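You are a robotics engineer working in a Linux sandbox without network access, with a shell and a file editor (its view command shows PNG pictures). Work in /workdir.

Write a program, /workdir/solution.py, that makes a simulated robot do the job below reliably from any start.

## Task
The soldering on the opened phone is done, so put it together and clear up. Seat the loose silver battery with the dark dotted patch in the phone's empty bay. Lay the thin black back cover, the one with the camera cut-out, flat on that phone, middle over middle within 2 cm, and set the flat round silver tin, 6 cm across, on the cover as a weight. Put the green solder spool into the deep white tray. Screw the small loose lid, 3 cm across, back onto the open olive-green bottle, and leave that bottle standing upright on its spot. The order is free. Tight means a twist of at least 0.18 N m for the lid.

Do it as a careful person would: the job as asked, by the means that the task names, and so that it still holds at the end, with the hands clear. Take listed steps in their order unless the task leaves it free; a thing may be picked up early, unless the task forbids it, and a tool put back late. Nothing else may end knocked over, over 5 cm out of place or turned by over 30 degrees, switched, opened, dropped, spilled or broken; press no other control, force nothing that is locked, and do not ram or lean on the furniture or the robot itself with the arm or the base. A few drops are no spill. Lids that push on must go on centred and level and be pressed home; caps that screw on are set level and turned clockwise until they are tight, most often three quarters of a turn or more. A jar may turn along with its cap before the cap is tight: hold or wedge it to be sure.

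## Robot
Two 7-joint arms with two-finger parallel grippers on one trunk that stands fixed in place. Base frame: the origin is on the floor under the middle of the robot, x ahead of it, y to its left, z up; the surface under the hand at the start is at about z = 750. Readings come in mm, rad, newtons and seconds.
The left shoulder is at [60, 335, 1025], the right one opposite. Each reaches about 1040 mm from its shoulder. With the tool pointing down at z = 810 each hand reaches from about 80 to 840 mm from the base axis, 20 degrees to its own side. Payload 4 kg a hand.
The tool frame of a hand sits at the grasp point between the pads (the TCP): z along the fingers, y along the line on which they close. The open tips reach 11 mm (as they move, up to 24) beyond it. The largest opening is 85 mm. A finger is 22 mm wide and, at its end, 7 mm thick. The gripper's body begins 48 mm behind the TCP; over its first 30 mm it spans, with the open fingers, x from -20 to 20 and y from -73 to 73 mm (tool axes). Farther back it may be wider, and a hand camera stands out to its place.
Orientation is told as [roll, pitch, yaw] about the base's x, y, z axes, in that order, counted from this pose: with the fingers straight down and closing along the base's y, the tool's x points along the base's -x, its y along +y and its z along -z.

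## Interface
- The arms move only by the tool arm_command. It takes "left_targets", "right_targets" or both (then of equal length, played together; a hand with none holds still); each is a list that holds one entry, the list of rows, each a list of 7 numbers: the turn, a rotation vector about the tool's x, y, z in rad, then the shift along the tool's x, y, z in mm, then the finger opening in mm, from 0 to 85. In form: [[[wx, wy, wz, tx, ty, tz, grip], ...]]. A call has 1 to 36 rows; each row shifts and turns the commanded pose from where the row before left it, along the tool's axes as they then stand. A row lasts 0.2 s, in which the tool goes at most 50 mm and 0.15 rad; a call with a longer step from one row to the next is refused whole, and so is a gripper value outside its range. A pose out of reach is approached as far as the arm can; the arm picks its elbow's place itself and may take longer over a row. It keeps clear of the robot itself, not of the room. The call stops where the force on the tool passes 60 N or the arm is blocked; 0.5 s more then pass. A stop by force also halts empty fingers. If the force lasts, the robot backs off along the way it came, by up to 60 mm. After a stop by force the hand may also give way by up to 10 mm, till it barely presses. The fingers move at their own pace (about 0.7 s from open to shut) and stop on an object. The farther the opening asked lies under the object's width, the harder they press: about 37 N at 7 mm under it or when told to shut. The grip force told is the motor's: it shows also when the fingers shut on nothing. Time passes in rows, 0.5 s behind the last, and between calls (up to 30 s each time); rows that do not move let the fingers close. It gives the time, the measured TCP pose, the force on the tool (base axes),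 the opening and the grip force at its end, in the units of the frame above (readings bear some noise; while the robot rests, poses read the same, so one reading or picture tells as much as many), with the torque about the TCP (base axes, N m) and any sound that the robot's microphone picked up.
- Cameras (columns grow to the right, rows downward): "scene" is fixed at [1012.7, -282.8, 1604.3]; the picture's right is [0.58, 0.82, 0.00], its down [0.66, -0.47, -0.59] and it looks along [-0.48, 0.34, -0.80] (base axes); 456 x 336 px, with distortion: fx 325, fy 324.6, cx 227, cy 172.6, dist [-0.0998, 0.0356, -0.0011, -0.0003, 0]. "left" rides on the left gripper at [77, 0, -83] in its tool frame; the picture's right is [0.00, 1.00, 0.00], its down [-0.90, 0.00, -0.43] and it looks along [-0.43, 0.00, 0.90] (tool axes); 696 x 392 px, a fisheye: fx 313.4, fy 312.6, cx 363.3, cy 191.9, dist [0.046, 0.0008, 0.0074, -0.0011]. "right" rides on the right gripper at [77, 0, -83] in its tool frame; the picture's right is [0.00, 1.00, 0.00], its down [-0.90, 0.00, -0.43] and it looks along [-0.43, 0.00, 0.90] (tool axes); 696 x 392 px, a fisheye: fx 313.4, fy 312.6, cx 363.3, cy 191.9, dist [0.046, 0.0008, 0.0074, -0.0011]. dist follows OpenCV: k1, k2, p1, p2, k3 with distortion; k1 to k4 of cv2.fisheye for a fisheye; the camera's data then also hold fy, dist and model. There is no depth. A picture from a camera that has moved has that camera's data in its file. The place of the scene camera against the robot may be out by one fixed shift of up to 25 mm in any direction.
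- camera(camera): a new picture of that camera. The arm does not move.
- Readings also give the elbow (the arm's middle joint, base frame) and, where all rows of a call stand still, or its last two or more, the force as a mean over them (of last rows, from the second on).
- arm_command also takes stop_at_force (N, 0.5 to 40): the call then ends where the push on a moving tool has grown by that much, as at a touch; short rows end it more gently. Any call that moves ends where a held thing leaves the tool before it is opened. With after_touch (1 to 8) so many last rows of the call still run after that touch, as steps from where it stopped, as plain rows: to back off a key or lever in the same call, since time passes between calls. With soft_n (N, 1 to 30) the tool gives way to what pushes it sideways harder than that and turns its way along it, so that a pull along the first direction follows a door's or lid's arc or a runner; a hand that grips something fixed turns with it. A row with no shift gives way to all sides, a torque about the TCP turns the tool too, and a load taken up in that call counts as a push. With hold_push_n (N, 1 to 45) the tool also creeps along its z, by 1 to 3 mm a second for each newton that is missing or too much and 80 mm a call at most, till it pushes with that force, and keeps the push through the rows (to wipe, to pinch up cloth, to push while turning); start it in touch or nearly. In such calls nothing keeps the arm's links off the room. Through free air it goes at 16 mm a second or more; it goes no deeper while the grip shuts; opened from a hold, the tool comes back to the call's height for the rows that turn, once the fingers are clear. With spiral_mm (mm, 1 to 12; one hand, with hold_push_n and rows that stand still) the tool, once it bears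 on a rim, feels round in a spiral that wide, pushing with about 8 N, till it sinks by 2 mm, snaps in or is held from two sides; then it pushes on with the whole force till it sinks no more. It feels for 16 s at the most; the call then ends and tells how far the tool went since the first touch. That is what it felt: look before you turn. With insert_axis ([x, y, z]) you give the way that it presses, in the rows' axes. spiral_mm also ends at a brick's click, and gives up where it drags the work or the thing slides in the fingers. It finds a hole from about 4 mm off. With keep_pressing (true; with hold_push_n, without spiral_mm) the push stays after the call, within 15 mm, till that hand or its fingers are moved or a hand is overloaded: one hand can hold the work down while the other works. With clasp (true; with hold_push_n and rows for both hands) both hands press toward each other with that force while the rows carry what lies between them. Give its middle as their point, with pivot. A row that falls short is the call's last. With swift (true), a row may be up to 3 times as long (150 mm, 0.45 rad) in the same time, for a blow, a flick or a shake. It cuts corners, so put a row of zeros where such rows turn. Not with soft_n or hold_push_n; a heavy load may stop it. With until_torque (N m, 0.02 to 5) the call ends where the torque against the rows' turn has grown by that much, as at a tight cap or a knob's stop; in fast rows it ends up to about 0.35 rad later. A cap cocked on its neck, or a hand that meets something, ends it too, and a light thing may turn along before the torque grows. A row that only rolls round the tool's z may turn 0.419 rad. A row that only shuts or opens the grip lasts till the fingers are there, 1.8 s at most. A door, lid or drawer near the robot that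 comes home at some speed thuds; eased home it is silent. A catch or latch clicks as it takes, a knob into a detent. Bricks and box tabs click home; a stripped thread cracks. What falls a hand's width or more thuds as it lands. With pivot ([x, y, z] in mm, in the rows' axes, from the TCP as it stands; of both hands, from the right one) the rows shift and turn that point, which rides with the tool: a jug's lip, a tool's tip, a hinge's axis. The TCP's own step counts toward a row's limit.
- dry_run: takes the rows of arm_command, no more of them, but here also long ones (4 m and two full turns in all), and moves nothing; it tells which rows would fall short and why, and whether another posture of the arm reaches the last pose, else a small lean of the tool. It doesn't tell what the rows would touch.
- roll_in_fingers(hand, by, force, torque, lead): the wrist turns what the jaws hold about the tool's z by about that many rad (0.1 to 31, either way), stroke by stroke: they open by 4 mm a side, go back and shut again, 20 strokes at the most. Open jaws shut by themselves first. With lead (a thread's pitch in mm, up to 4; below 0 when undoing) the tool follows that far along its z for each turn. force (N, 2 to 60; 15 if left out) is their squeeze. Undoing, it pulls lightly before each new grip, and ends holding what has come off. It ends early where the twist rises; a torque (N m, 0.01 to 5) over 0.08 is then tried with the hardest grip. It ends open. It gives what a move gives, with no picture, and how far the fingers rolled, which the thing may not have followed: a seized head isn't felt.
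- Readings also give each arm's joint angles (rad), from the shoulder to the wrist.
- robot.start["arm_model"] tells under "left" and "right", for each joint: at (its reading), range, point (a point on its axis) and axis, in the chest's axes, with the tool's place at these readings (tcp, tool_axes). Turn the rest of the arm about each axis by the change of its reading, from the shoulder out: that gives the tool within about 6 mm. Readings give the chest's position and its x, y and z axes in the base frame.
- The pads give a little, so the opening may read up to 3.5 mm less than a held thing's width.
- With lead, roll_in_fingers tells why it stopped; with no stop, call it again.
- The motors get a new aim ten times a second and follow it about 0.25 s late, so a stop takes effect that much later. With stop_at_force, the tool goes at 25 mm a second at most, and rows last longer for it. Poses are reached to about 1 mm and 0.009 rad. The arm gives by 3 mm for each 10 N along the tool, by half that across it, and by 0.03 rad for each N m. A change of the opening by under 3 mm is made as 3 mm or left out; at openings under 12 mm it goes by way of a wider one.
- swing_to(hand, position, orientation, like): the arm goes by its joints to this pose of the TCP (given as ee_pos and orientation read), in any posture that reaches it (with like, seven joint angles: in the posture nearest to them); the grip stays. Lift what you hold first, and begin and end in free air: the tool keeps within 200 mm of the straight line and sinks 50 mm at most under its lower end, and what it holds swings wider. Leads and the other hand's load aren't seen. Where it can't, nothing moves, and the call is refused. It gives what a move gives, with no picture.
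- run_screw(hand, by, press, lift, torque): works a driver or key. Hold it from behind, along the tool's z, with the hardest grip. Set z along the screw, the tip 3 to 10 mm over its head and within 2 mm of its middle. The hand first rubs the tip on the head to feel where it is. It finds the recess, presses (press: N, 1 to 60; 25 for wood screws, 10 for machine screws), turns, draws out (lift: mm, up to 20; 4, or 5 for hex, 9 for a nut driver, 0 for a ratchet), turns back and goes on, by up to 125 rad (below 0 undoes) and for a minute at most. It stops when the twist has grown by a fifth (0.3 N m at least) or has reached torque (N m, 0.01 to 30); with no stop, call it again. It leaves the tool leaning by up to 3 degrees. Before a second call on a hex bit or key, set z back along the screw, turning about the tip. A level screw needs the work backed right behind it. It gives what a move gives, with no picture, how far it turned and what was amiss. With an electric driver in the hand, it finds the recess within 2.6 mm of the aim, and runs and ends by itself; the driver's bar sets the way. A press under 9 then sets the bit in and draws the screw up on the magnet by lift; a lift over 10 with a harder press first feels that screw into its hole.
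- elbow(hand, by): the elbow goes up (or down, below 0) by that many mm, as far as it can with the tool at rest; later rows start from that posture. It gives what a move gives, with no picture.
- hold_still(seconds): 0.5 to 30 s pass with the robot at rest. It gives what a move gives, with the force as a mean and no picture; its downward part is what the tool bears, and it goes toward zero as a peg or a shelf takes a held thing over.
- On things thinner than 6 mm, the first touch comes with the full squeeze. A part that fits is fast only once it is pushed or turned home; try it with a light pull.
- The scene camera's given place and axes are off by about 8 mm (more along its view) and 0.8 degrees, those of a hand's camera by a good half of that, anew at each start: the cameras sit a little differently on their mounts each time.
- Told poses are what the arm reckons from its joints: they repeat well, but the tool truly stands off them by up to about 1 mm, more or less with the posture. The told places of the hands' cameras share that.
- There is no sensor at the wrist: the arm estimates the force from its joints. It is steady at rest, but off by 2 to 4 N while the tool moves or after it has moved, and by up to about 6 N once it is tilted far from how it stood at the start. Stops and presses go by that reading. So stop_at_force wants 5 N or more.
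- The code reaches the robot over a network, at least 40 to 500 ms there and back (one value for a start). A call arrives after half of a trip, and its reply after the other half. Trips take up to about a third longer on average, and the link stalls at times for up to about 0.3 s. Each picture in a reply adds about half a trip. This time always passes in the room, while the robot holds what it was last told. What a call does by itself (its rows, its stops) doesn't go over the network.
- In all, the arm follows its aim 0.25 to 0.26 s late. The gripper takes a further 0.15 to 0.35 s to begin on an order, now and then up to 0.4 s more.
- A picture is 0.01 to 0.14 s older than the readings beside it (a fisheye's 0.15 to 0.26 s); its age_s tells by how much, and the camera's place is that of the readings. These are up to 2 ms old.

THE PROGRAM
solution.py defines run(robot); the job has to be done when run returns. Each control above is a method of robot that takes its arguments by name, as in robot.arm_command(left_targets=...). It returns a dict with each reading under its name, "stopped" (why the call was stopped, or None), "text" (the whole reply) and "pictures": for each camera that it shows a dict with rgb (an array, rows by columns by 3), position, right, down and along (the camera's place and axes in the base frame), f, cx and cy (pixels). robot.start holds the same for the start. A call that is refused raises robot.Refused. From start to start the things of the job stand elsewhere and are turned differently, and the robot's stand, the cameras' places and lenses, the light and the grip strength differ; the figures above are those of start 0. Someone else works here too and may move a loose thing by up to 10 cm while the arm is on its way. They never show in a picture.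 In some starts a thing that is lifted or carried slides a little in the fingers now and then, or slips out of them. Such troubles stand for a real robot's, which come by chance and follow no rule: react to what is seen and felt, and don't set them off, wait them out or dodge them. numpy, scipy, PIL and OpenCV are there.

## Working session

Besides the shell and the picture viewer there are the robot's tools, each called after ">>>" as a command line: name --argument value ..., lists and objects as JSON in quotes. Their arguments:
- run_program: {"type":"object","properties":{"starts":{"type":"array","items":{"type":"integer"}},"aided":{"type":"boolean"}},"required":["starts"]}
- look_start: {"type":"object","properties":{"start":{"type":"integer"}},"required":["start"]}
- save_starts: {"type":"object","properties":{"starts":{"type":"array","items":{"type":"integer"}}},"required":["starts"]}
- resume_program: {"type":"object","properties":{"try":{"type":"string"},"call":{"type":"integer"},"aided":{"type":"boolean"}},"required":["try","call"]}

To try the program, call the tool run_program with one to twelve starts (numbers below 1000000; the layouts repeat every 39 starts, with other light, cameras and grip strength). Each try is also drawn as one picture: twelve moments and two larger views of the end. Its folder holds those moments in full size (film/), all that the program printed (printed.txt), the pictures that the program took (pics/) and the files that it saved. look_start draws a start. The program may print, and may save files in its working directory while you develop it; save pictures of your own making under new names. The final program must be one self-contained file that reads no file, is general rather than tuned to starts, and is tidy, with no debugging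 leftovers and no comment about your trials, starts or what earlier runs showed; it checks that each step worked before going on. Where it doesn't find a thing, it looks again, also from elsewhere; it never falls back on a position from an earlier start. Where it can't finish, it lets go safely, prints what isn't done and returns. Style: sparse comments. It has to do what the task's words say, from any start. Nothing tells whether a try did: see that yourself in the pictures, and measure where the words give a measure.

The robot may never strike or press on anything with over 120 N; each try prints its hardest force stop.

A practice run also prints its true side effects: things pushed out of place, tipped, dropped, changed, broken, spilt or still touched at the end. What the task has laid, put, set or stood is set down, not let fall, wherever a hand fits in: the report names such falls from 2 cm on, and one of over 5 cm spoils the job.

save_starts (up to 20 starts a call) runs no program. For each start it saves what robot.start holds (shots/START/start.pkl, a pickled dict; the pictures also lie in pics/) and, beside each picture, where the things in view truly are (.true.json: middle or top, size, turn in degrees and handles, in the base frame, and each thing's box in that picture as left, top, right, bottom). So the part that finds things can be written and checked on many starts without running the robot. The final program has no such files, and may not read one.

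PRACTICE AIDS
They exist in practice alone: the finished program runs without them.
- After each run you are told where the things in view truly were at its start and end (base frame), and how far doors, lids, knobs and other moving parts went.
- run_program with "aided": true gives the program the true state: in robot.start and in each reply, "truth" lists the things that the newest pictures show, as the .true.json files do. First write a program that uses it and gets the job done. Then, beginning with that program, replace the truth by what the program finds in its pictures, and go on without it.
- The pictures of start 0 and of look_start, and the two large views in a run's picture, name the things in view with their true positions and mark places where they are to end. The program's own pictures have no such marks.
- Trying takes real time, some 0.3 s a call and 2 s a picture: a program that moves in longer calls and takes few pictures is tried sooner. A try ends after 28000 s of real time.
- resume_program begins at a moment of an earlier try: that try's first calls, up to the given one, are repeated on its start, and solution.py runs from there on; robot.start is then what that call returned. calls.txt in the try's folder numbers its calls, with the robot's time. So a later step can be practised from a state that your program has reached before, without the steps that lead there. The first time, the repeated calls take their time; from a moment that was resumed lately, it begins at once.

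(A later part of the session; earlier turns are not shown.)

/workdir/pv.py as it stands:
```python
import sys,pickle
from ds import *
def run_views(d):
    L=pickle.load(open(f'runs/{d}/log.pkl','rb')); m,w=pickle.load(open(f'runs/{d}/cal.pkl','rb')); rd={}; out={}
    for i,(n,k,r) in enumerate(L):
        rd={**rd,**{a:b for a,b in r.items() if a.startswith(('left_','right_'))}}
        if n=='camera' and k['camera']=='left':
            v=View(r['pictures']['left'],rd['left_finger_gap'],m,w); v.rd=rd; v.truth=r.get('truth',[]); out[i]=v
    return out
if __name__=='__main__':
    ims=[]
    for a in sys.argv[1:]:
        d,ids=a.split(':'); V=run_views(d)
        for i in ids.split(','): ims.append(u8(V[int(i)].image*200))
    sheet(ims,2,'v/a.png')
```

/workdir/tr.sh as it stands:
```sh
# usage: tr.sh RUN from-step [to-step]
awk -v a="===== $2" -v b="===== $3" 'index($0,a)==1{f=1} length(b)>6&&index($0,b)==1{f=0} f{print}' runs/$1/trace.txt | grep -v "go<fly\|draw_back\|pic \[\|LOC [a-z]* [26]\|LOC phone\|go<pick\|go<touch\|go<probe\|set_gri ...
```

>>> run_program --starts '[44,83,66,130,131,132,133,134,135,136]' --aided false

```text
start 44: the program ran to its end; ended at 1258 s after 619 calls; force stops 0; side effects: none; picture: runs/042_start44/film.png
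truly, at the start (base frame, mm): phone battery middle [548.0, 194.0, 754.0], turned 0.0 degrees; phone battery bay top [374.0, -55.0, 755.0], turned -90.0 degrees; back cover middle [500.0, 54.0, 765.0], turned -85.0 degrees; opened phone middle [374.0, -36.0, 756.0], turned -90.0 degrees; alcohol pad tin middle [832.0, 115.0, 757.0], turned 83.0 degrees; solder spool middle [439.0, 211.0, 765.0], turned -180.0 degrees; white tray top [728.0, -199.0, 753.0], turned 80.0 degrees; flux bottle middle [664.0, 198.0, 791.0], turned 153.0 degrees; lamp head middle [421.0, -280.0, 1115.0], turned to -0.0 degrees (shut 0.0, open 50.0); mouse wheel middle [403.0, 326.0, 777.0], turned to -0.0 degrees (shut 0.0, open 360.0); secondary mouse button middle [405.0, 309.0, 771.0], turned to -0.0 degrees (shut 0.0, open 2.0); primary mouse button middle [406.0, 343.0, 771.0], turned to -0.0 degrees (shut 0.0, open 2.0); mouse pad middle [455.0, 265.0, 751.0], turned -90.0 degrees; computer mouse middle [375.0, 327.0, 771.0], turned -91.0 degrees; gooseneck lamp middle [461.0, -330.0, 947.0], turned -90.0 degrees; job sheet middle [464.0, 340.0, 752.0], its own corners [[405.0, 405.0, 750.0], [384.0, 303.0, 752.0], [522.0, 275.0, 752.0], [543.0, 377.0, 752.0]], 100% lying open
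truly, at the end (base frame, mm): phone battery bay top [375.0, -57.0, 755.0], turned -90.0 degrees; back cover middle [375.0, -39.0, 762.0], turned -90.0 degrees; opened phone middle [375.0, -39.0, 756.0], turned -90.0 degrees; alcohol pad tin middle [375.0, -40.0, 770.0], turned 51.0 degrees; solder spool middle [729.0, -199.0, 767.0], turned -150.0 degrees; white tray top [728.0, -199.0, 753.0], turned 80.0 degrees; flux bottle middle [665.0, 197.0, 791.0], turned 148.0 degrees; board holder middle [565.0, 74.0, 764.0], turned -90.0 degrees; phone case middle [462.0, 57.0, 758.0], turned -85.0 degrees; holder jaw middle [565.0, 33.0, 767.0], slid to -0.0 (shut 0.0, open 35.0); sim card holder middle [448.0, 65.0, 755.0], turned -85.0 degrees; desolder wick reel middle [593.0, 51.0, 766.0], turned -80.0 degrees; sim card middle [569.0, -4.0, 753.0], turned -98.0 degrees; rosin pot middle [579.0, -32.0, 758.0], turned -90.0 degrees; connector bracket middle [386.0, 192.0, 753.0], turned 25.0 degrees; connector bracket middle [383.0, 204.0, 753.0], turned -140.0 degrees
truly, parts that move: lamp head turns from 0 (shut) to 50 (open) degrees: -0 at the start, -0 to -0 on the way, -0 at the end; mouse wheel turns from 0 (shut) to 360 (open) degrees: -0 at the start, -0 to -0 on the way, -0 at the end; secondary mouse button turns from 0 (shut) to 2 (open) degrees: -0 at the start, -0 to -0 on the way, -0 at the end; primary mouse button turns from 0 (shut) to 2 (open) degrees: -0 at the start, -0 to -0 on the way, -0 at the end; heating plate switch slides from 0 (shut) to 8 (open) mm: -0 at the start, -0 to -0 on the way, -0 at the end; holder jaw slides from 0 (shut) to 35 (open) mm: -0 at the start, -0 to -0 on the way, -0 at the end; tweezers leg turns from 0 (shut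) to 4 (open) degrees: -0 at the start, -0 to -0 on the way, -0 at the end; speaker plate screw turns from 0 (shut) to 1080 (open) degrees: 0 at the start, 0 to 0 on the way, 0 at the end
seat_battery: the left arm did not get there (stopped in row 10 (left hand): the held thing left the tool; the commanded pose is now the measured one)
seat_battery: the fingers did not get round the battery
close_bottle: the left arm did not get there (stopped in row 5 (left hand): the held thing left the tool; the commanded pose is now the measured one)
close_bottle: the lid does not find the thread
close_bottle: the left arm did not get there (stopped in row 4 (left hand): the held thing left the tool; the commanded pose is now the measured one)
close_bottle: the lid was not found
close_bottle: the fingers did not get round the lid
close_bottle: the lid was not found
Not done: lid tight on the bottle
t 1257.5

start 83: the program ran to its end; ended at 330 s after 154 calls; force stops 0; side effects: none; picture: runs/042_start83/film.png
truly, at the start (base frame, mm): phone battery middle [548.0, 194.0, 754.0], turned 0.0 degrees; phone battery bay top [374.0, -55.0, 755.0], turned -90.0 degrees; back cover middle [500.0, 53.0, 765.0], turned -85.0 degrees; opened phone middle [374.0, -37.0, 756.0], turned -90.0 degrees; alcohol pad tin middle [832.0, 115.0, 757.0], turned 82.0 degrees; solder spool middle [439.0, 211.0, 765.0], turned 180.0 degrees; white tray top [728.0, -199.0, 753.0], turned 80.0 degrees; flux bottle middle [664.0, 198.0, 791.0], turned 153.0 degrees; lamp head middle [421.0, -280.0, 1115.0], turned to -0.0 degrees (shut 0.0, open 50.0); crumpled tissue middle [504.0, -122.0, 763.0]; gooseneck lamp middle [461.0, -331.0, 947.0], turned -90.0 degrees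; opening pick middle [451.0, -104.0, 753.0], turned -123.0 degrees; silicone repair mat middle [457.0, -77.0, 753.0], turned -90.0 degrees; tweezers middle [420.0, -178.0, 755.0], turned -130.0 degrees; tweezers leg middle [428.0, -175.0, 755.0], turned to -0.0 degrees (shut 0.0, open 4.0); precision screwdriver middle [409.0, -183.0, 762.0], turned 15.0 degrees
truly, at the end (base frame, mm): phone battery bay top [374.0, -55.0, 755.0], turned -90.0 degrees; back cover middle [374.0, -37.0, 762.0], turned -89.0 degrees; opened phone middle [374.0, -37.0, 756.0], turned -90.0 degrees; alcohol pad tin middle [375.0, -35.0, 770.0], turned 49.0 degrees; solder spool middle [728.0, -200.0, 767.0], turned -151.0 degrees; white tray top [728.0, -199.0, 753.0], turned 80.0 degrees; flux bottle middle [664.0, 200.0, 791.0], turned 147.0 degrees; lid middle [664.0, 200.0, 831.0], turned 121.0 degrees; job sheet middle [464.0, 340.0, 752.0], its own corners [[405.0, 405.0, 750.0], [385.0, 302.0, 752.0], [522.0, 274.0, 752.0], [543.0, 377.0, 752.0]], 100% lying open; mouse pad middle [456.0, 265.0, 751.0], turned -90.0 degrees; secondary mouse button middle [405.0, 309.0, 771.0], turned to -0.0 degrees (shut 0.0, open 2.0); primary mouse button middle [406.0, 343.0, 771.0], turned to -0.0 degrees (shut 0.0, open 2.0); heating plate switch middle [595.0, 470.0, 773.0], slid to -0.0 (shut 0.0, open 8.0); computer mouse middle [376.0, 326.0, 771.0], turned -91.0 degrees; heat dial middle [588.0, 520.0, 777.0], turned to 0.0 degrees (shut 0.0, open 180.0); toothbrush middle [755.0, 340.0, 758.0], turned -86.0 degrees
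truly, parts that move: lamp head turns from 0 (shut) to 50 (open) degrees: -0 at the start, -0 to -0 on the way, -0 at the end; tweezers leg turns from 0 (shut) to 4 (open) degrees: -0 at the start, -0 to -0 on the way, -0 at the end; holder jaw slides from 0 (shut) to 35 (open) mm: -0 at the start, -0 to -0 on the way, -0 at the end; mouse wheel turns from 0 (shut) to 360 (open) degrees: -0 at the start, -0 to -0 on the way, -0 at the end; secondary mouse button turns from 0 (shut) to 2 (open) degrees: -0 at the start, -0 to -0 on the way, -0 at the end; primary mouse button turns from 0 (shut) to 2 (open) degrees: -0 at the start, -0 to -0 on the way, -0 at the end; heating plate switch slides from 0 (shut) to 8 (open) mm: -0 at the start, -0 to -0 on the way, -0 at the end; heat dial turns from 0 (shut) to 180 (open) degrees: 0 at the start, 0 to 0 on the way, 0 at the end
All done.
t 330.4

start 66: the program ran to its end; ended at 474 s after 205 calls; force stops 0; side effects: none; picture: runs/042_start66/film.png
truly, at the start (base frame, mm): phone battery middle [633.0, 170.0, 754.0], turned -14.0 degrees; phone battery bay top [474.0, -105.0, 755.0], turned -90.0 degrees; back cover middle [600.0, 3.0, 765.0], turned -85.0 degrees; opened phone middle [474.0, -87.0, 756.0], turned -90.0 degrees; alcohol pad tin middle [934.0, 200.0, 757.0], turned 109.0 degrees; solder spool middle [522.0, 155.0, 765.0], turned 85.0 degrees; white tray top [834.0, -180.0, 753.0], turned 177.0 degrees; flux bottle middle [831.0, -38.0, 791.0], turned 8.0 degrees; lamp head middle [521.0, -330.0, 1115.0], turned to -0.0 degrees (shut 0.0, open 50.0); precision screwdriver middle [509.0, -233.0, 762.0], turned 15.0 degrees; gooseneck lamp middle [561.0, -381.0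, 947.0], turned -90.0 degrees; tweezers middle [520.0, -228.0, 755.0], turned -130.0 degrees; tweezers leg middle [528.0, -225.0, 755.0], turned to -0.0 degrees (shut 0.0, open 4.0); secondary mouse button middle [505.0, 259.0, 771.0], turned to -0.0 degrees (shut 0.0, open 2.0); lid middle [460.0, 50.0, 758.0], turned -90.0 degrees; opening pick middle [551.0, -154.0, 753.0], turned -123.0 degrees
truly, at the end (base frame, mm): phone battery bay top [472.0, -105.0, 755.0], turned -89.0 degrees; back cover middle [472.0, -87.0, 762.0], turned -90.0 degrees; opened phone middle [472.0, -87.0, 756.0], turned -89.0 degrees; alcohol pad tin middle [475.0, -88.0, 770.0], turned 73.0 degrees; solder spool middle [833.0, -183.0, 767.0], turned 103.0 degrees; white tray top [834.0, -180.0, 753.0], turned 177.0 degrees; flux bottle middle [927.0, -16.0, 791.0], turned 18.0 degrees; lid middle [927.0, -16.0, 831.0], turned -155.0 degrees; lid middle [1050.0, 50.0, 860.0], turned -90.0 degrees; cleaning sponge middle [850.0, 150.0, 761.0]; alcohol bottle middle [1050.0, 50.0, 806.0], turned -90.0 degrees; desolder wick reel middle [692.0, 0.0, 766.0], turned -80.0 degrees; small plastic cup middle [1050.0, -50.0, 770.0], turned -90.0 degrees; white tray middle [834.0, -180.0, 766.0], turned 177.0 degrees; holder jaw middle [665.0, -17.0, 767.0], slid to -0.0 (shut 0.0, open 35.0); board holder middle [665.0, 24.0, 764.0], turned -90.0 degrees
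truly, parts that move: lamp head turns from 0 (shut) to 50 (open) degrees: -0 at the start, -0 to -0 on the way, -0 at the end; tweezers leg turns from 0 (shut) to 4 (open) degrees: -0 at the start, -0 to -0 on the way, -0 at the end; secondary mouse button turns from 0 (shut) to 2 (open) degrees: -0 at the start, -0 to -0 on the way, -0 at the end; primary mouse button turns from 0 (shut) to 2 (open) degrees: -0 at the start, -0 to -0 on the way, -0 at the end; mouse wheel turns from 0 (shut) to 360 (open) degrees: -0 at the start, -0 to -0 on the way, -0 at the end; holder jaw slides from 0 (shut) to 35 (open) mm: -0 at the start, -0 to -0 on the way, -0 at the end; heating plate switch slides from 0 (shut) to 8 (open) mm: -0 at the start, -0 to -0 on the way, -0 at the end; heat dial turns from 0 (shut) to 180 (open) degrees: 0 at the start, 0 to 0 on the way, 0 at the end
All done.
t 474.2

start 130: the program ran to its end; ended at 454 s after 213 calls; force stops 0; side effects: none; picture: runs/042_start130/film.png
truly, at the start (base frame, mm): phone battery middle [550.0, 230.0, 754.0], turned -90.0 degrees; phone battery bay top [374.0, -55.0, 755.0], turned -90.0 degrees; back cover middle [500.0, 53.0, 765.0], turned -85.0 degrees; opened phone middle [374.0, -37.0, 756.0], turned -90.0 degrees; alcohol pad tin middle [775.0, 119.0, 757.0], turned 70.0 degrees; solder spool middle [335.0, 196.0, 765.0], turned 2.0 degrees; white tray top [679.0, -183.0, 753.0], turned -90.0 degrees; flux bottle middle [815.0, -63.0, 791.0], turned 73.0 degrees; lamp head middle [421.0, -280.0, 1115.0], turned to -0.0 degrees (shut 0.0, open 50.0); cap of the black glue tube middle [586.0, -109.0, 770.0], turned 26.0 degrees; crumpled tissue middle [504.0,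 -122.0, 763.0]; white glue tube middle [553.0, -168.0, 763.0], turned -150.0 degrees; black glue tube middle [587.0, -169.0, 765.0], turned 26.0 degrees; gooseneck lamp middle [461.0, -331.0, 947.0], turned -90.0 degrees; cap of the white glue tube middle [552.0, -228.0, 767.0], turned -150.0 degrees; fan rotor middle [493.0, -258.0, 782.0], turned to 0.0 degrees (shut 0.0, open 360.0)
truly, at the end (base frame, mm): phone battery bay top [373.0, -55.0, 755.0], turned -90.0 degrees; back cover middle [373.0, -37.0, 762.0], turned -90.0 degrees; opened phone middle [373.0, -37.0, 756.0], turned -90.0 degrees; alcohol pad tin middle [372.0, -38.0, 770.0], turned 32.0 degrees; solder spool middle [677.0, -185.0, 767.0], turned 79.0 degrees; white tray top [679.0, -183.0, 753.0], turned -90.0 degrees; flux bottle middle [814.0, -65.0, 791.0], turned 74.0 degrees; lid middle [814.0, -65.0, 831.0], turned 121.0 degrees; eject pin middle [850.0, -181.0, 753.0], turned -90.0 degrees; lid middle [950.0, 100.0, 860.0], turned -90.0 degrees; white tray middle [679.0, -183.0, 766.0], turned -90.0 degrees; big plastic cup middle [950.0, -100.0, 785.0], turned -90.0 degrees; small plastic cup middle [950.0, 0.0, 770.0], turned -90.0 degrees; cap of the black glue tube middle [586.0, -109.0, 770.0], turned 26.0 degrees; rosin pot middle [579.0, -32.0, 758.0], turned -90.0 degrees; desolder wick reel middle [593.0, 50.0, 766.0], turned -80.0 degrees
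truly, parts that move: lamp head turns from 0 (shut) to 50 (open) degrees: -0 at the start, -0 to -0 on the way, -0 at the end; fan rotor turns from 0 (shut) to 360 (open) degrees: 0 at the start, 0 to 0 on the way, 0 at the end; mouse wheel turns from 0 (shut) to 360 (open) degrees: -0 at the start, -0 to -0 on the way, -0 at the end; secondary mouse button turns from 0 (shut) to 2 (open) degrees: -0 at the start, -0 to -0 on the way, -0 at the end; primary mouse button turns from 0 (shut) to 2 (open) degrees: -0 at the start, -0 to -0 on the way, -0 at the end; holder jaw slides from 0 (shut) to 35 (open) mm: -0 at the start, -0 to -0 on the way, -0 at the end; heating plate switch slides from 0 (shut) to 8 (open) mm: -0 at the start, -0 to -0 on the way, -0 at the end; fan switch slides from 0 (shut) to 6 (open) mm: -0 at the start, -0 to -0 on the way, -0 at the end
weigh_cover: the left arm did not get there (stopped in row 5 (left hand): the held thing left the tool; the commanded pose is now the measured one)
All done.
t 453.7

start 131: the program ran to its end; ended at 413 s after 195 calls; force stops 0; side effects: none; picture: runs/042_start131/film.png
truly, at the start (base frame, mm): phone battery middle [600.0, 230.0, 754.0], turned -90.0 degrees; phone battery bay top [424.0, -55.0, 755.0], turned -90.0 degrees; back cover middle [550.0, 53.0, 765.0], turned -85.0 degrees; opened phone middle [424.0, -37.0, 756.0], turned -90.0 degrees; alcohol pad tin middle [934.0, 207.0, 757.0], turned 83.0 degrees; solder spool middle [522.0, 218.0, 765.0], turned 7.0 degrees; white tray top [729.0, -183.0, 753.0], turned -90.0 degrees; flux bottle middle [939.0, 33.0, 791.0], turned 83.0 degrees; lamp head middle [471.0, -280.0, 1115.0], turned to -0.0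 degrees (shut 0.0, open 50.0); mouse wheel middle [454.0, 326.0, 777.0], turned to -0.0 degrees (shut 0.0, open 360.0); secondary mouse button middle [455.0, 309.0, 771.0], turned to -0.0 degrees (shut 0.0, open 2.0); primary mouse button middle [456.0, 343.0, 771.0], turned to -0.0 degrees (shut 0.0, open 2.0); computer mouse middle [426.0, 326.0, 771.0], turned -91.0 degrees; mouse pad middle [506.0, 265.0, 751.0], turned -90.0 degrees; job sheet middle [514.0, 340.0, 752.0], its own corners [[455.0, 405.0, 750.0], [435.0, 302.0, 752.0], [572.0, 274.0, 752.0], [593.0, 377.0, 752.0]], 100% lying open; lid middle [410.0, 100.0, 758.0], turned -90.0 degrees
truly, at the end (base frame, mm): phone battery bay top [424.0, -55.0, 755.0], turned -90.0 degrees; back cover middle [424.0, -37.0, 762.0], turned -90.0 degrees; opened phone middle [424.0, -37.0, 756.0], turned -90.0 degrees; alcohol pad tin middle [425.0, -41.0, 770.0], turned 45.0 degrees; solder spool middle [730.0, -184.0, 767.0], turned -6.0 degrees; white tray top [729.0, -183.0, 753.0], turned -90.0 degrees; flux bottle middle [940.0, 29.0, 791.0], turned 76.0 degrees; lid middle [940.0, 29.0, 831.0], turned 107.0 degrees; lid middle [1000.0, 100.0, 860.0], turned -90.0 degrees; alcohol bottle middle [1000.0, 100.0, 806.0], turned -90.0 degrees; small plastic cup middle [1000.0, 0.0, 770.0], turned -90.0 degrees; big plastic cup middle [1000.0, -100.0, 785.0], turned -90.0 degrees; cleaning sponge middle [800.0, 200.0, 761.0]; needle cap middle [1011.0, 247.0, 798.0], turned -90.0 degrees; needle bottle middle [1000.0, 230.0, 774.0], turned -90.0 degrees; eject pin middle [900.0, -181.0, 753.0], turned -90.0 degrees
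truly, parts that move: lamp head turns from 0 (shut) to 50 (open) degrees: -0 at the start, -0 to -0 on the way, -0 at the end; mouse wheel turns from 0 (shut) to 360 (open) degrees: -0 at the start, -0 to -0 on the way, -0 at the end; secondary mouse button turns from 0 (shut) to 2 (open) degrees: -0 at the start, -0 to -0 on the way, -0 at the end; primary mouse button turns from 0 (shut) to 2 (open) degrees: -0 at the start, -0 to -0 on the way, -0 at the end; holder jaw slides from 0 (shut) to 35 (open) mm: -0 at the start, -0 to -0 on the way, -0 at the end; heating plate switch slides from 0 (shut) to 8 (open) mm: -0 at the start, -0 to -0 on the way, -0 at the end; heat dial turns from 0 (shut) to 180 (open) degrees: 0 at the start, 0 to 0 on the way, 0 at the end; fan rotor turns from 0 (shut) to 360 (open) degrees: 0 at the start, 0 to 0 on the way, 0 at the end
All done.
t 412.5

start 132: the program ran to its end; ended at 313 s after 156 calls; force stops 0; side effects: none; picture: runs/042_start132/film.png
truly, at the start (base frame, mm): phone battery middle [600.0, 230.0, 754.0], turned -90.0 degrees; phone battery bay top [424.0, -55.0, 755.0], turned -90.0 degrees; back cover middle [550.0, 53.0, 765.0], turned -85.0 degrees; opened phone middle [424.0, -37.0, 756.0], turned -90.0 degrees; alcohol pad tin middle [718.0, 256.0, 757.0], turned 72.0 degrees; solder spool middle [504.0, 195.0, 765.0], turned 88.0 degrees; white tray top [814.0, -115.0, 753.0], turned 102.0 degrees; flux bottle middle [712.0, 151.0, 791.0], turned 160.0 degrees; lamp head middle [471.0, -280.0, 1115.0], turned to -0.0 degrees (shut 0.0, open 50.0); mouse wheel middle [454.0, 326.0, 777.0], turned to -0.0 degrees (shut 0.0, open 360.0); secondary mouse button middle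 [455.0, 309.0, 771.0], turned to -0.0 degrees (shut 0.0, open 2.0); primary mouse button middle [456.0, 343.0, 771.0], turned to -0.0 degrees (shut 0.0, open 2.0); mouse pad middle [506.0, 265.0, 751.0], turned -90.0 degrees; computer mouse middle [426.0, 326.0, 771.0], turned -91.0 degrees; job sheet middle [514.0, 340.0, 752.0], its own corners [[455.0, 405.0, 750.0], [435.0, 302.0, 752.0], [572.0, 274.0, 752.0], [593.0, 377.0, 752.0]], 100% lying open; lid middle [410.0, 100.0, 758.0], turned -90.0 degrees
truly, at the end (base frame, mm): phone battery bay top [424.0, -55.0, 755.0], turned -90.0 degrees; back cover middle [422.0, -35.0, 762.0], turned -90.0 degrees; opened phone middle [424.0, -37.0, 756.0], turned -90.0 degrees; alcohol pad tin middle [422.0, -35.0, 770.0], turned 39.0 degrees; solder spool middle [813.0, -114.0, 767.0], turned 154.0 degrees; white tray top [814.0, -115.0, 753.0], turned 102.0 degrees; flux bottle middle [711.0, 152.0, 791.0], turned 162.0 degrees; lid middle [711.0, 152.0, 831.0], turned 121.0 degrees; mouse pad middle [506.0, 265.0, 751.0], turned -90.0 degrees; job sheet middle [514.0, 340.0, 752.0], its own corners [[455.0, 405.0, 750.0], [435.0, 302.0, 752.0], [572.0, 274.0, 752.0], [593.0, 377.0, 752.0]], 100% lying open; secondary mouse button middle [455.0, 309.0, 771.0], turned to -0.0 degrees (shut 0.0, open 2.0); primary mouse button middle [456.0, 343.0, 771.0], turned to -0.0 degrees (shut 0.0, open 2.0); cleaning sponge middle [800.0, 200.0, 761.0]; board holder middle [615.0, 74.0, 764.0], turned -90.0 degrees; computer mouse middle [426.0, 326.0, 771.0], turned -91.0 degrees; toothbrush middle [805.0, 340.0, 758.0], turned -86.0 degrees
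truly, parts that move: lamp head turns from 0 (shut) to 50 (open) degrees: -0 at the start, -0 to -0 on the way, -0 at the end; mouse wheel turns from 0 (shut) to 360 (open) degrees: -0 at the start, -0 to -0 on the way, -0 at the end; secondary mouse button turns from 0 (shut) to 2 (open) degrees: -0 at the start, -0 to -0 on the way, -0 at the end; primary mouse button turns from 0 (shut) to 2 (open) degrees: -0 at the start, -0 to -0 on the way, -0 at the end; holder jaw slides from 0 (shut) to 35 (open) mm: -0 at the start, -0 to -0 on the way, -0 at the end; heating plate switch slides from 0 (shut) to 8 (open) mm: -0 at the start, -0 to -0 on the way, -0 at the end; tweezers leg turns from 0 (shut) to 4 (open) degrees: -0 at the start, -0 to -0 on the way, -0 at the end; speaker plate screw turns from 0 (shut) to 1080 (open) degrees: 0 at the start, 0 to 0 on the way, 0 at the end
All done.
t 313.0

start 133: the program ran to its end; ended at 729 s after 465 calls; force stops 0; side effects: flux bottle tipped; flux bottle was pushed out of place; picture: runs/042_start133/film.png
truly, at the start (base frame, mm): phone battery middle [613.0, 217.0, 754.0], turned -116.0 degrees; phone battery bay top [424.0, -55.0, 755.0], turned -90.0 degrees; back cover middle [550.0, 53.0, 765.0], turned -85.0 degrees; opened phone middle [424.0, -37.0, 756.0], turned -90.0 degrees; alcohol pad tin middle [788.0, -17.0, 757.0], turned -129.0 degrees; solder spool middle [510.0, 191.0, 765.0], turned 145.0 degrees; white tray top [729.0, -183.0, 753.0], turned -90.0 degrees; flux bottle middle [923.0, -51.0, 791.0], turned -167.0 degrees; lamp head middle [471.0, -280.0, 1115.0], turned to -0.0 degrees (shut 0.0, open 50.0); gooseneck lamp middle [511.0, -331.0, 947.0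], turned -90.0 degrees; precision screwdriver middle [459.0, -183.0, 762.0], turned 15.0 degrees; tweezers middle [470.0, -178.0, 755.0], turned -130.0 degrees; tweezers leg middle [478.0, -175.0, 755.0], turned to -0.0 degrees (shut 0.0, open 4.0); opening pick middle [501.0, -104.0, 753.0], turned -123.0 degrees; crumpled tissue middle [554.0, -122.0, 763.0]; silicone repair mat middle [507.0, -77.0, 753.0], turned -90.0 degrees
truly, at the end (base frame, mm): phone battery bay top [424.0, -56.0, 755.0], turned -90.0 degrees; back cover middle [424.0, -37.0, 762.0], turned -90.0 degrees; opened phone middle [424.0, -37.0, 756.0], turned -90.0 degrees; alcohol pad tin middle [422.0, -38.0, 770.0], turned -129.0 degrees; solder spool middle [727.0, -183.0, 767.0], turned -169.0 degrees; white tray top [729.0, -183.0, 753.0], turned -90.0 degrees; flux bottle middle [706.0, 30.0, 776.0], turned -77.0 degrees; sim card holder middle [498.0, 65.0, 755.0], turned -85.0 degrees; phone case middle [512.0, 56.0, 758.0], turned -85.0 degrees; board holder middle [615.0, 74.0, 764.0], turned -90.0 degrees; holder jaw middle [615.0, 33.0, 767.0], slid to -0.0 (shut 0.0, open 35.0); connector bracket middle [437.0, 192.0, 753.0], turned 25.0 degrees; connector bracket middle [433.0, 204.0, 753.0], turned -140.0 degrees; desolder wick reel middle [640.0, 42.0, 766.0], turned -88.0 degrees; sim card middle [618.0, -4.0, 753.0], turned -98.0 degrees; mouse pad middle [506.0, 265.0, 751.0], turned -90.0 degrees
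truly, parts that move: lamp head turns from 0 (shut) to 50 (open) degrees: -0 at the start, -0 to -0 on the way, -0 at the end; tweezers leg turns from 0 (shut) to 4 (open) degrees: -0 at the start, -0 to -0 on the way, -0 at the end; secondary mouse button turns from 0 (shut) to 2 (open) degrees: -0 at the start, -0 to -0 on the way, -0 at the end; mouse wheel turns from 0 (shut) to 360 (open) degrees: -0 at the start, -0 to -0 on the way, -0 at the end; primary mouse button turns from 0 (shut) to 2 (open) degrees: -0 at the start, -0 to -0 on the way, -0 at the end; holder jaw slides from 0 (shut) to 35 (open) mm: -0 at the start, -0 to -0 on the way, -0 at the end; heating plate switch slides from 0 (shut) to 8 (open) mm: -0 at the start, -0 to -0 on the way, -0 at the end; fan rotor turns from 0 (shut) to 360 (open) degrees: 0 at the start, 0 to 0 on the way, 0 at the end
seat_battery: the left arm did not get there (stopped in row 10 (left hand): the held thing left the tool; the commanded pose is now the measured one)
close_bottle: the left arm did not get there (stopped in row 5 (left hand): the held thing left the tool; the commanded pose is now the measured one)
close_bottle: the left arm did not get there (stopped in row 3 (left hand): the held thing left the tool; the commanded pose is now the measured one)
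close_bottle: the left arm did not get there (stopped in row 3 (left hand): the held thing left the tool; the commanded pose is now the measured one)
close_bottle: the bottle was not found
close_bottle: the bottle was not found
return_bottle: the bottle was not found
return_bottle: the bottle was not found
return_bottle: the bottle was not found
Not done: lid tight on the bottle; bottle back on its spot
t 729.2

start 134: the program ran to its end; ended at 375 s after 194 calls; force stops 0; side effects: none; picture: runs/042_start134/film.png
truly, at the start (base frame, mm): phone battery middle [600.0, 230.0, 754.0], turned -90.0 degrees; phone battery bay top [424.0, -55.0, 755.0], turned -90.0 degrees; back cover middle [550.0, 53.0, 765.0], turned -85.0 degrees; opened phone middle [424.0, -37.0, 756.0], turned -90.0 degrees; alcohol pad tin middle [832.0, 8.0, 757.0], turned 75.0 degrees; solder spool middle [514.0, 210.0, 765.0], turned 172.0 degrees; white tray top [784.0, -178.0, 753.0], turned -108.0 degrees; flux bottle middle [744.0, 72.0, 791.0], turned 173.0 degrees; lamp head middle [471.0, -280.0, 1115.0], turned to -0.0 degrees (shut 0.0, open 50.0); secondary mouse button middle [455.0, 309.0, 771.0], turned to -0.0 degrees (shut 0.0, open 2.0); mouse wheel middle [454.0, 326.0, 777.0], turned to -0.0 degrees (shut 0.0, open 360.0); mouse pad middle [506.0, 265.0, 751.0], turned -90.0 degrees; primary mouse button middle [456.0, 343.0, 771.0], turned to -0.0 degrees (shut 0.0, open 2.0); computer mouse middle [426.0, 326.0, 771.0], turned -91.0 degrees; job sheet middle [514.0, 340.0, 752.0], its own corners [[455.0, 405.0, 750.0], [435.0, 302.0, 752.0], [572.0, 274.0, 752.0], [593.0, 377.0, 752.0]], 100% lying open; lid middle [410.0, 100.0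, 758.0], turned -90.0 degrees
truly, at the end (base frame, mm): phone battery bay top [422.0, -55.0, 755.0], turned -90.0 degrees; back cover middle [422.0, -37.0, 762.0], turned -90.0 degrees; opened phone middle [422.0, -37.0, 756.0], turned -90.0 degrees; alcohol pad tin middle [422.0, -38.0, 770.0], turned 33.0 degrees; solder spool middle [784.0, -178.0, 767.0], turned -178.0 degrees; white tray top [784.0, -178.0, 753.0], turned -108.0 degrees; flux bottle middle [744.0, 69.0, 791.0], turned 164.0 degrees; lid middle [744.0, 69.0, 831.0], turned 100.0 degrees; desolder wick reel middle [643.0, 50.0, 766.0], turned -80.0 degrees; board holder middle [615.0, 74.0, 764.0], turned -90.0 degrees; sim card middle [618.0, -4.0, 753.0], turned -98.0 degrees; rosin pot middle [629.0, -32.0, 758.0], turned -90.0 degrees; cleaning sponge middle [800.0, 200.0, 761.0]; phone case middle [512.0, 56.0, 758.0], turned -85.0 degrees; cap of the black glue tube middle [636.0, -109.0, 770.0], turned 26.0 degrees; lamp head middle [471.0, -280.0, 1115.0], turned to -0.0 degrees (shut 0.0, open 50.0)
truly, parts that move: lamp head turns from 0 (shut) to 50 (open) degrees: -0 at the start, -0 to -0 on the way, -0 at the end; secondary mouse button turns from 0 (shut) to 2 (open) degrees: -0 at the start, -0 to -0 on the way, -0 at the end; mouse wheel turns from 0 (shut) to 360 (open) degrees: -0 at the start, -0 to -0 on the way, -0 at the end; primary mouse button turns from 0 (shut) to 2 (open) degrees: -0 at the start, -0 to -0 on the way, -0 at the end; holder jaw slides from 0 (shut) to 35 (open) mm: -0 at the start, -0 to -0 on the way, -0 at the end; heating plate switch slides from 0 (shut) to 8 (open) mm: -0 at the start, -0 to -0 on the way, -0 at the end; tweezers leg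 turns from 0 (shut) to 4 (open) degrees: -0 at the start, -0 to -0 on the way, -0 at the end; heat dial turns from 0 (shut) to 180 (open) degrees: 0 at the start, 0 to 0 on the way, 0 at the end
All done.
t 375.1

start 135: the program ran to its end; ended at 676 s after 364 calls; force stops 0; side effects: none; picture: runs/042_start135/film.png
truly, at the start (base frame, mm): phone battery middle [600.0, 230.0, 754.0], turned -90.0 degrees; phone battery bay top [424.0, -55.0, 755.0], turned -90.0 degrees; back cover middle [550.0, 53.0, 765.0], turned -85.0 degrees; opened phone middle [424.0, -37.0, 756.0], turned -90.0 degrees; alcohol pad tin middle [925.0, 255.0, 757.0], turned 141.0 degrees; solder spool middle [518.0, 218.0, 765.0], turned -46.0 degrees; white tray top [729.0, -183.0, 753.0], turned -90.0 degrees; flux bottle middle [855.0, -108.0, 791.0], turned -43.0 degrees; lamp head middle [471.0, -280.0, 1115.0], turned to -0.0 degrees (shut 0.0, open 50.0); gooseneck lamp middle [511.0, -331.0, 947.0], turned -90.0 degrees; secondary mouse button middle [455.0, 309.0, 771.0], turned to -0.0 degrees (shut 0.0, open 2.0); mouse wheel middle [454.0, 326.0, 777.0], turned to -0.0 degrees (shut 0.0, open 360.0); precision screwdriver middle [459.0, -183.0, 762.0], turned 15.0 degrees; mouse pad middle [506.0, 265.0, 751.0], turned -90.0 degrees; tweezers middle [470.0, -178.0, 755.0], turned -130.0 degrees; tweezers leg middle [478.0, -175.0, 755.0], turned to -0.0 degrees (shut 0.0, open 4.0)
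truly, at the end (base frame, mm): phone battery bay top [425.0, -56.0, 755.0], turned -90.0 degrees; back cover middle [425.0, -37.0, 762.0], turned -90.0 degrees; opened phone middle [425.0, -37.0, 756.0], turned -90.0 degrees; alcohol pad tin middle [424.0, -37.0, 770.0], turned 100.0 degrees; solder spool middle [730.0, -183.0, 767.0], turned -52.0 degrees; white tray top [729.0, -183.0, 753.0], turned -90.0 degrees; flux bottle middle [858.0, -109.0, 791.0], turned -53.0 degrees; lid middle [858.0, -109.0, 831.0], turned 97.0 degrees; eject pin middle [900.0, -181.0, 753.0], turned -90.0 degrees; white tray middle [729.0, -183.0, 766.0], turned -90.0 degrees; cap of the black glue tube middle [635.0, -109.0, 769.0], turned 26.0 degrees; big plastic cup middle [1000.0, -100.0, 785.0], turned -90.0 degrees; rosin pot middle [629.0, -32.0, 758.0], turned -90.0 degrees; black glue tube middle [636.0, -169.0, 764.0], turned 26.0 degrees; small plastic cup middle [1000.0, 0.0, 770.0], turned -90.0 degrees; lid middle [1000.0, 100.0, 860.0], turned -90.0 degrees
truly, parts that move: lamp head turns from 0 (shut) to 50 (open) degrees: -0 at the start, -0 to -0 on the way, -0 at the end; secondary mouse button turns from 0 (shut) to 2 (open) degrees: -0 at the start, -0 to -0 on the way, -0 at the end; mouse wheel turns from 0 (shut) to 360 (open) degrees: -0 at the start, -0 to -0 on the way, -0 at the end; tweezers leg turns from 0 (shut) to 4 (open) degrees: -0 at the start, -0 to -0 on the way, -0 at the end; primary mouse button turns from 0 (shut) to 2 (open) degrees: -0 at the start, -0 to -0 on the way, -0 at the end; holder jaw slides from 0 (shut) to 35 (open) mm: -0 at the start, -0 to -0 on the way, -0 at the end; heating plate switch slides from 0 (shut) to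 8 (open) mm: -0 at the start, -0 to -0 on the way, -0 at the end; fan rotor turns from 0 (shut) to 360 (open) degrees: 0 at the start, 0 to 0 on the way, 0 at the end
lay_cover: the left arm did not get there (stopped in row 6 (left hand): the held thing left the tool; the commanded pose is now the measured one)
lay_cover: the fingers did not get round the cover
lay_cover: the fingers did not get round the cover
lay_cover: the fingers did not get round the cover
lay_cover: the fingers did not get round the cover
All done.
t 676.0

start 136: the program ran to its end; ended at 361 s after 194 calls; force stops 0; side effects: none; picture: runs/042_start136/film.png
truly, at the start (base frame, mm): phone battery middle [600.0, 230.0, 754.0], turned -90.0 degrees; phone battery bay top [424.0, -55.0, 755.0], turned -90.0 degrees; back cover middle [550.0, 53.0, 765.0], turned -85.0 degrees; opened phone middle [424.0, -37.0, 756.0], turned -90.0 degrees; alcohol pad tin middle [809.0, 68.0, 757.0], turned -109.0 degrees; solder spool middle [393.0, 237.0, 765.0], turned 93.0 degrees; white tray top [771.0, -142.0, 753.0], turned 103.0 degrees; flux bottle middle [709.0, 115.0, 791.0], turned -176.0 degrees; lamp head middle [471.0, -280.0, 1115.0], turned to -0.0 degrees (shut 0.0, open 50.0); secondary mouse button middle [455.0, 309.0, 771.0], turned to -0.0 degrees (shut 0.0, open 2.0); mouse wheel middle [454.0, 326.0, 777.0], turned to -0.0 degrees (shut 0.0, open 360.0); mouse pad middle [506.0, 265.0, 751.0], turned -90.0 degrees; primary mouse button middle [456.0, 343.0, 771.0], turned to -0.0 degrees (shut 0.0, open 2.0); computer mouse middle [426.0, 326.0, 771.0], turned -91.0 degrees; job sheet middle [514.0, 340.0, 752.0], its own corners [[455.0,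 405.0, 750.0], [435.0, 302.0, 752.0], [572.0, 274.0, 752.0], [593.0, 377.0, 752.0]], 100% lying open; lid middle [410.0, 100.0, 758.0], turned -90.0 degrees
truly, at the end (base frame, mm): phone battery bay top [424.0, -55.0, 755.0], turned -90.0 degrees; back cover middle [424.0, -37.0, 762.0], turned -90.0 degrees; opened phone middle [424.0, -37.0, 756.0], turned -90.0 degrees; alcohol pad tin middle [422.0, -38.0, 770.0], turned -135.0 degrees; solder spool middle [769.0, -143.0, 767.0], turned 35.0 degrees; white tray top [771.0, -142.0, 753.0], turned 103.0 degrees; flux bottle middle [711.0, 113.0, 791.0], turned 170.0 degrees; lid middle [711.0, 113.0, 831.0], turned 101.0 degrees; desolder wick reel middle [643.0, 50.0, 766.0], turned -80.0 degrees; board holder middle [615.0, 74.0, 764.0], turned -90.0 degrees; holder jaw middle [615.0, 33.0, 767.0], slid to -0.0 (shut 0.0, open 35.0); sim card middle [618.0, -4.0, 753.0], turned -98.0 degrees; cleaning sponge middle [800.0, 200.0, 761.0]; rosin pot middle [629.0, -32.0, 758.0], turned -90.0 degrees; phone case middle [512.0, 56.0, 758.0], turned -85.0 degrees; sim card holder middle [498.0, 65.0, 755.0], turned -85.0 degrees
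truly, parts that move: lamp head turns from 0 (shut) to 50 (open) degrees: -0 at the start, -0 to -0 on the way, -0 at the end; secondary mouse button turns from 0 (shut) to 2 (open) degrees: -0 at the start, -0 to -0 on the way, -0 at the end; mouse wheel turns from 0 (shut) to 360 (open) degrees: -0 at the start, -0 to -0 on the way, -0 at the end; primary mouse button turns from 0 (shut) to 2 (open) degrees: -0 at the start, -0 to -0 on the way, -0 at the end; holder jaw slides from 0 (shut) to 35 (open) mm: -0 at the start, -0 to -0 on the way, -0 at the end; heating plate switch slides from 0 (shut) to 8 (open) mm: -0 at the start, -0 to -0 on the way, -0 at the end; fan rotor turns from 0 (shut) to 360 (open) degrees: 0 at the start, 0 to 0 on the way, 0 at the end; tweezers leg turns from 0 (shut) to 4 (open) degrees: -0 at the start, -0 to -0 on the way, -0 at the end
All done.
t 361.4
```

View /workdir/runs/042_start66/film.png

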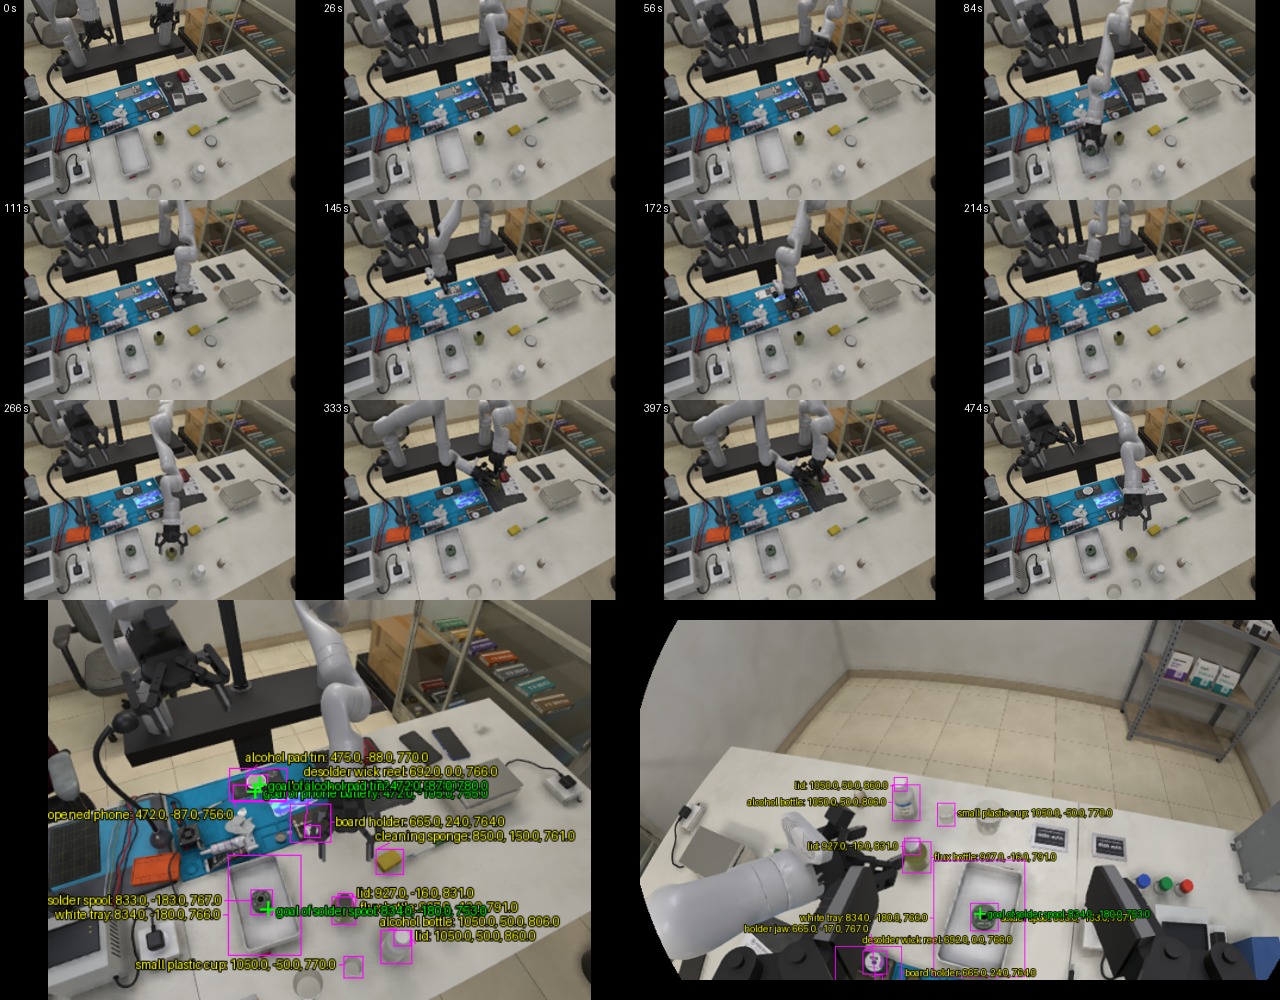

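```bash
cd /workdir && grep -n "bottle" runs/042_start66/trace.txt | grep "LOC\|=====\|!!!" | head -20; echo; sh tr.sh 042_start133 close_bottle return_bottle | head -90
```

```text
22:     LOC bottle 6 0.97 [831. -39.] 0.0 z833.0   
142:===== close_bottle
153:     LOC bottle 1 0.00 [834.3 -43.2] 0.0 z833.0   LOW
161:     LOC bottle 2 0.97 [924.2 -17.4] 0.0 z833.0   
165:     LOC bottle 1 0.97 [924.  -17.8] 0.0 z833.0   
167:     LOC bottle 1 0.97 [924.  -17.8] 0.0 z833.0   
170:     LOC bottle 1 0.96 [924.2 -17.8] 0.0 z833.0   
173:     LOC bottle 1 0.96 [924.  -17.8] 0.0 z833.0   
184:     LOC bottle 1 0.97 [543.6 190.1] 0.0 z835.0   
201:     LOC bottle 1 0.96 [543.  189.5] 0.0 z835.0   
204:     LOC bottle 1 0.97 [543.1 189.6] 0.0 z835.0   
207:     LOC bottle 1 0.96 [543.1 189.5] 0.0 z835.0   
211:     LOC bottle 1 0.98 [543.5 189.4] 0.0 z835.0   
230:===== return_bottle
236:     LOC bottle 1 0.96 [541.6 188.3] 0.0 z838.5   
238:     LOC bottle 1 0.95 [541.6 188.1] 0.0 z838.5   
241:     LOC bottle 1 0.97 [541.4 188.1] 0.0 z838.5   
244:     LOC bottle 1 0.98 [541.6 188.1] 0.0 z838.5   
255:     LOC bottle 1 0.97 [925.5 -16.8] 0.0 z837.0   

===== close_bottle
     LOC bottle 1 0.99 [921.7 -51.6] 0.0 z833.0   
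     LOC bottle 1 0.99 [921.7 -51.6] 0.0 z833.0   
134 t224 l go<close_in<pick [888.2, -34.6, 824.2] F [-0.5, -0.2, -0.2] g 85.2
     LOC bottle 1 0.99 [921.9 -52. ] 0.0 z833.0   
136 t226 l go<close_in<pick [904.1, -42.2, 810.3] F [0.0, -0.4, 0.9] g 85.2
     LOC bottle 1 0.99 [922.5 -51.6] 0.0 z833.0   
138 t228 l go<close_in<pick [921.3, -49.9, 796.3] F [0.2, -0.4, 0.2] g 85.2
139 t230 l set_grip<grip<pick [920.9, -50.0, 796.8] F [0.7, -1.5, -0.3] g 51.2
140 t231 l go<carry<move_bottle [920.7, -47.2, 834.1] F [0.3, -0.3, -2.4] g 51.2
141 t238 l go<carry<move_bottle [699.1, 233.5, 834.6] F [0.3, -2.0, -2.0] g 51.2
142 t238 l go<set_down<move_bottle [699.1, 233.4, 825.6] F [-0.4, -1.2, -0.6] g 51.2
143 t242 l touch<set_down<move_bottle [699.6, 233.4, 797.1] F [-0.2, 0.1, 0.5] g 51.2 T
144 t243 l set_grip<set_down<move_bottle [699.6, 233.3, 797.1] F [0.0, 0.0, 0.2] g 60.4
     LOC bottle 1 0.96 [700.2 232.2] 0.0 z833.3   
     LOC lid 1 0.99 [409.4 100.1] 0.0 z762.5   
153 t257 l touch<pick<start_lid [409.1, 100.6, 775.1] F [-0.4, -0.1, 0.3] g 48.4 T
155 t260 l set_grip<grip<pick [409.5, 100.0, 779.5] F [1.7, 1.2, -2.0] g 31.2
156 t261 l go<carry<carry_round [409.2, 100.5, 825.6] F [2.3, 0.9, -1.0] g 31.2
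157 t263 l go<carry<carry_round [409.2, 183.4, 825.5] F [1.0, -0.7, -1.6] g 31.2
158 t264 l go<carry<carry_round [409.2, 183.5, 825.5] F [1.0, -0.5, -1.6] g 31.2
159 t266 l go<carry<carry_round [571.6, 253.1, 824.2] F [-0.7, -0.4, -1.1] g 31.2
160 t268 l go<start_lid<close_bottle [600.9, 344.5, 893.8] F [1.2, 0.1, -2.5] g 31.2
161 t272 r swing<steady_bottle<start_lid [622.4, 163.5, 965.5] F [1.7, -2.0, 1.6] g 30.0 q [0.7, 0.8, -0.0, 1.8, 0.0, -0.7, 0.0]  
162 t273 r go<steady_bottle<start_lid [644.3, 182.3, 826.7] F [0.7, -1.0, 1.7] g 85.2
163 t274 l go<steady_bottle<start_lid [663.0, 274.4, 893.0] F [-0.1, -0.2, -1.1] g 0.0 q  stopped in row 5 : the held thing left t
!!!!! let_go  (stopped in row 5 : the held thing left the tool; the commanded pose is now the measured one)
164 t276 l set_grip<release_bottle<let_go [662.9, 274.1, 893.1] F [-0.2, 0.0, -1.2] g 49.6
165 t277 l go<release_bottle<let_go [662.8, 274.2, 905.3] F [0.3, 0.3, -1.9] g 49.6
166 t278 l go<release_bottle<let_go [600.1, 344.3, 904.9] F [0.7, -0.4, -0.7] g 49.6
167 t279 r set_grip<release_bottle<let_go [643.8, 182.5, 826.7] F [0.6, -0.9, 1.0] g 85.2
168 t281 r go<release_bottle<let_go [589.9, 135.2, 980.1] F [0.8, -1.6, 0.5] g 85.2
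169 t286 r swing<park_right<release_bottle [729.9, -190.7, 1240.6] F [0.5, -0.4, 0.3] g 85.2 q [0.2, 0.2, -0.1, 1.5, 0.0, 0.3, 0.0
     SET lid 2 0.92 [652.2 284.8] 0.0 z759.7   
     LOC bottle 1 0.00 [686.6 239.2] 0.0 z833.3   LOW
     LOC bottle 1 0.93 [706.7 138.7] 0.0 z833.0   
     LOC bottle 1 0.95 [707.1 138. ] 0.0 z833.0   
     LOC bottle 1 0.95 [707.1 138. ] 0.0 z833.0   
201 t332 l go<close_in<pick [673.7, 148.2, 828.6] F [-0.4, -0.4, -1.0] g 85.2
     LOC bottle 1 0.91 [707.1 138. ] 0.0 z833.0   
203 t334 l go<close_in<pick [691.1, 143.4, 813.5] F [-0.1, 0.0, -0.4] g 85.2
     LOC bottle 1 0.94 [707.1 138. ] 0.0 z833.0   
205 t335 l go<close_in<pick [707.3, 138.4, 799.0] F [-1.0, 1.2, 0.3] g 85.2
206 t337 l set_grip<grip<pick [707.7, 138.5, 799.3] F [-0.8, 1.6, 0.2] g 50.0
207 t339 l go<carry<move_bottle [708.2, 138.9, 838.2] F [-0.7, -0.7, -1.1] g 30.0 q  stopped in row 3 : the held thing left the to
!!!!! let_go  (stopped in row 3 : the held thing left the tool; the commanded pose is now the measured one)
     LOC bottle 1 0.94 [707.3 138.1] 0.0 z833.0   
     LOC bottle 1 0.94 [707.3 138.3] 0.0 z833.0   
227 t367 l go<close_in<pick [673.3, 148.6, 828.8] F [-1.2, -0.9, 0.1] g 85.2
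     LOC bottle 1 0.91 [707.5 138.7] 0.0 z833.0   
229 t369 l go<close_in<pick [690.1, 143.1, 814.6] F [-0.1, -0.4, 1.3] g 85.2
     LOC bottle 1 0.94 [707.7 138.3] 0.0 z833.0   
231 t371 l go<close_in<pick [707.1, 138.4, 799.6] F [-1.0, -0.4, 0.4] g 85.2
232 t372 l set_grip<grip<pick [707.2, 138.7, 799.9] F [-0.8, 0.3, 0.5] g 50.0
233 t374 l go<carry<move_bottle [707.5, 138.7, 839.4] F [-0.6, -1.3, -1.9] g 30.0 q  stopped in row 3 : the held thing left the to
!!!!! let_go  (stopped in row 3 : the held thing left the tool; the commanded pose is now the measured one)
!!!!! let_go the bottle was not found
!!!!! let_go the bottle was not found
```

```bash
cd /workdir && grep -n "pic \[" runs/042_start133/trace.txt | awk '{split($1,a,":"); if(a[2]>130&&a[2]<250) printf "%s %s %s; ", a[2],$3,$4}'; python pv.py 042_start133:137,204,230,226
```

```text
132 ['visit', 'pick']; 133 ['close_in', 'pick']; 135 ['close_in', 'pick']; 137 ['close_in', 'pick']; 147 ['check_place', 'move_bottle']; 151 ['visit', 'pick']; 173 ['look_round', 'search']; 176 ['look_round', 'search']; 179 ['visit', 'over_bottle']; 183 ['look_round', 'search']; 186 ['look_round', 'search']; 189 ['visit', 'over_bottle']; 193 ['look_round', 'work_spot']; 196 ['look_round', 'work_spot']; 199 ['visit', 'pick']; 200 ['close_in', 'pick']; 202 ['close_in', 'pick']; 204 ['close_in', 'pick']; 213 ['look_round', 'search']; 216 ['look_round', 'search']; 219 ['look_round', 'work_spot']; 222 ['look_round', 'work_spot']; 225 ['visit', 'pick']; 226 ['close_in', 'pick']; 228 ['close_in', 'pick']; 230 ['close_in', 'pick']; 240 ['look_round', 'search']; 243 ['look_round', 'search']; 246 ['survey', 'search']; 249 ['survey', 'search']; 
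```

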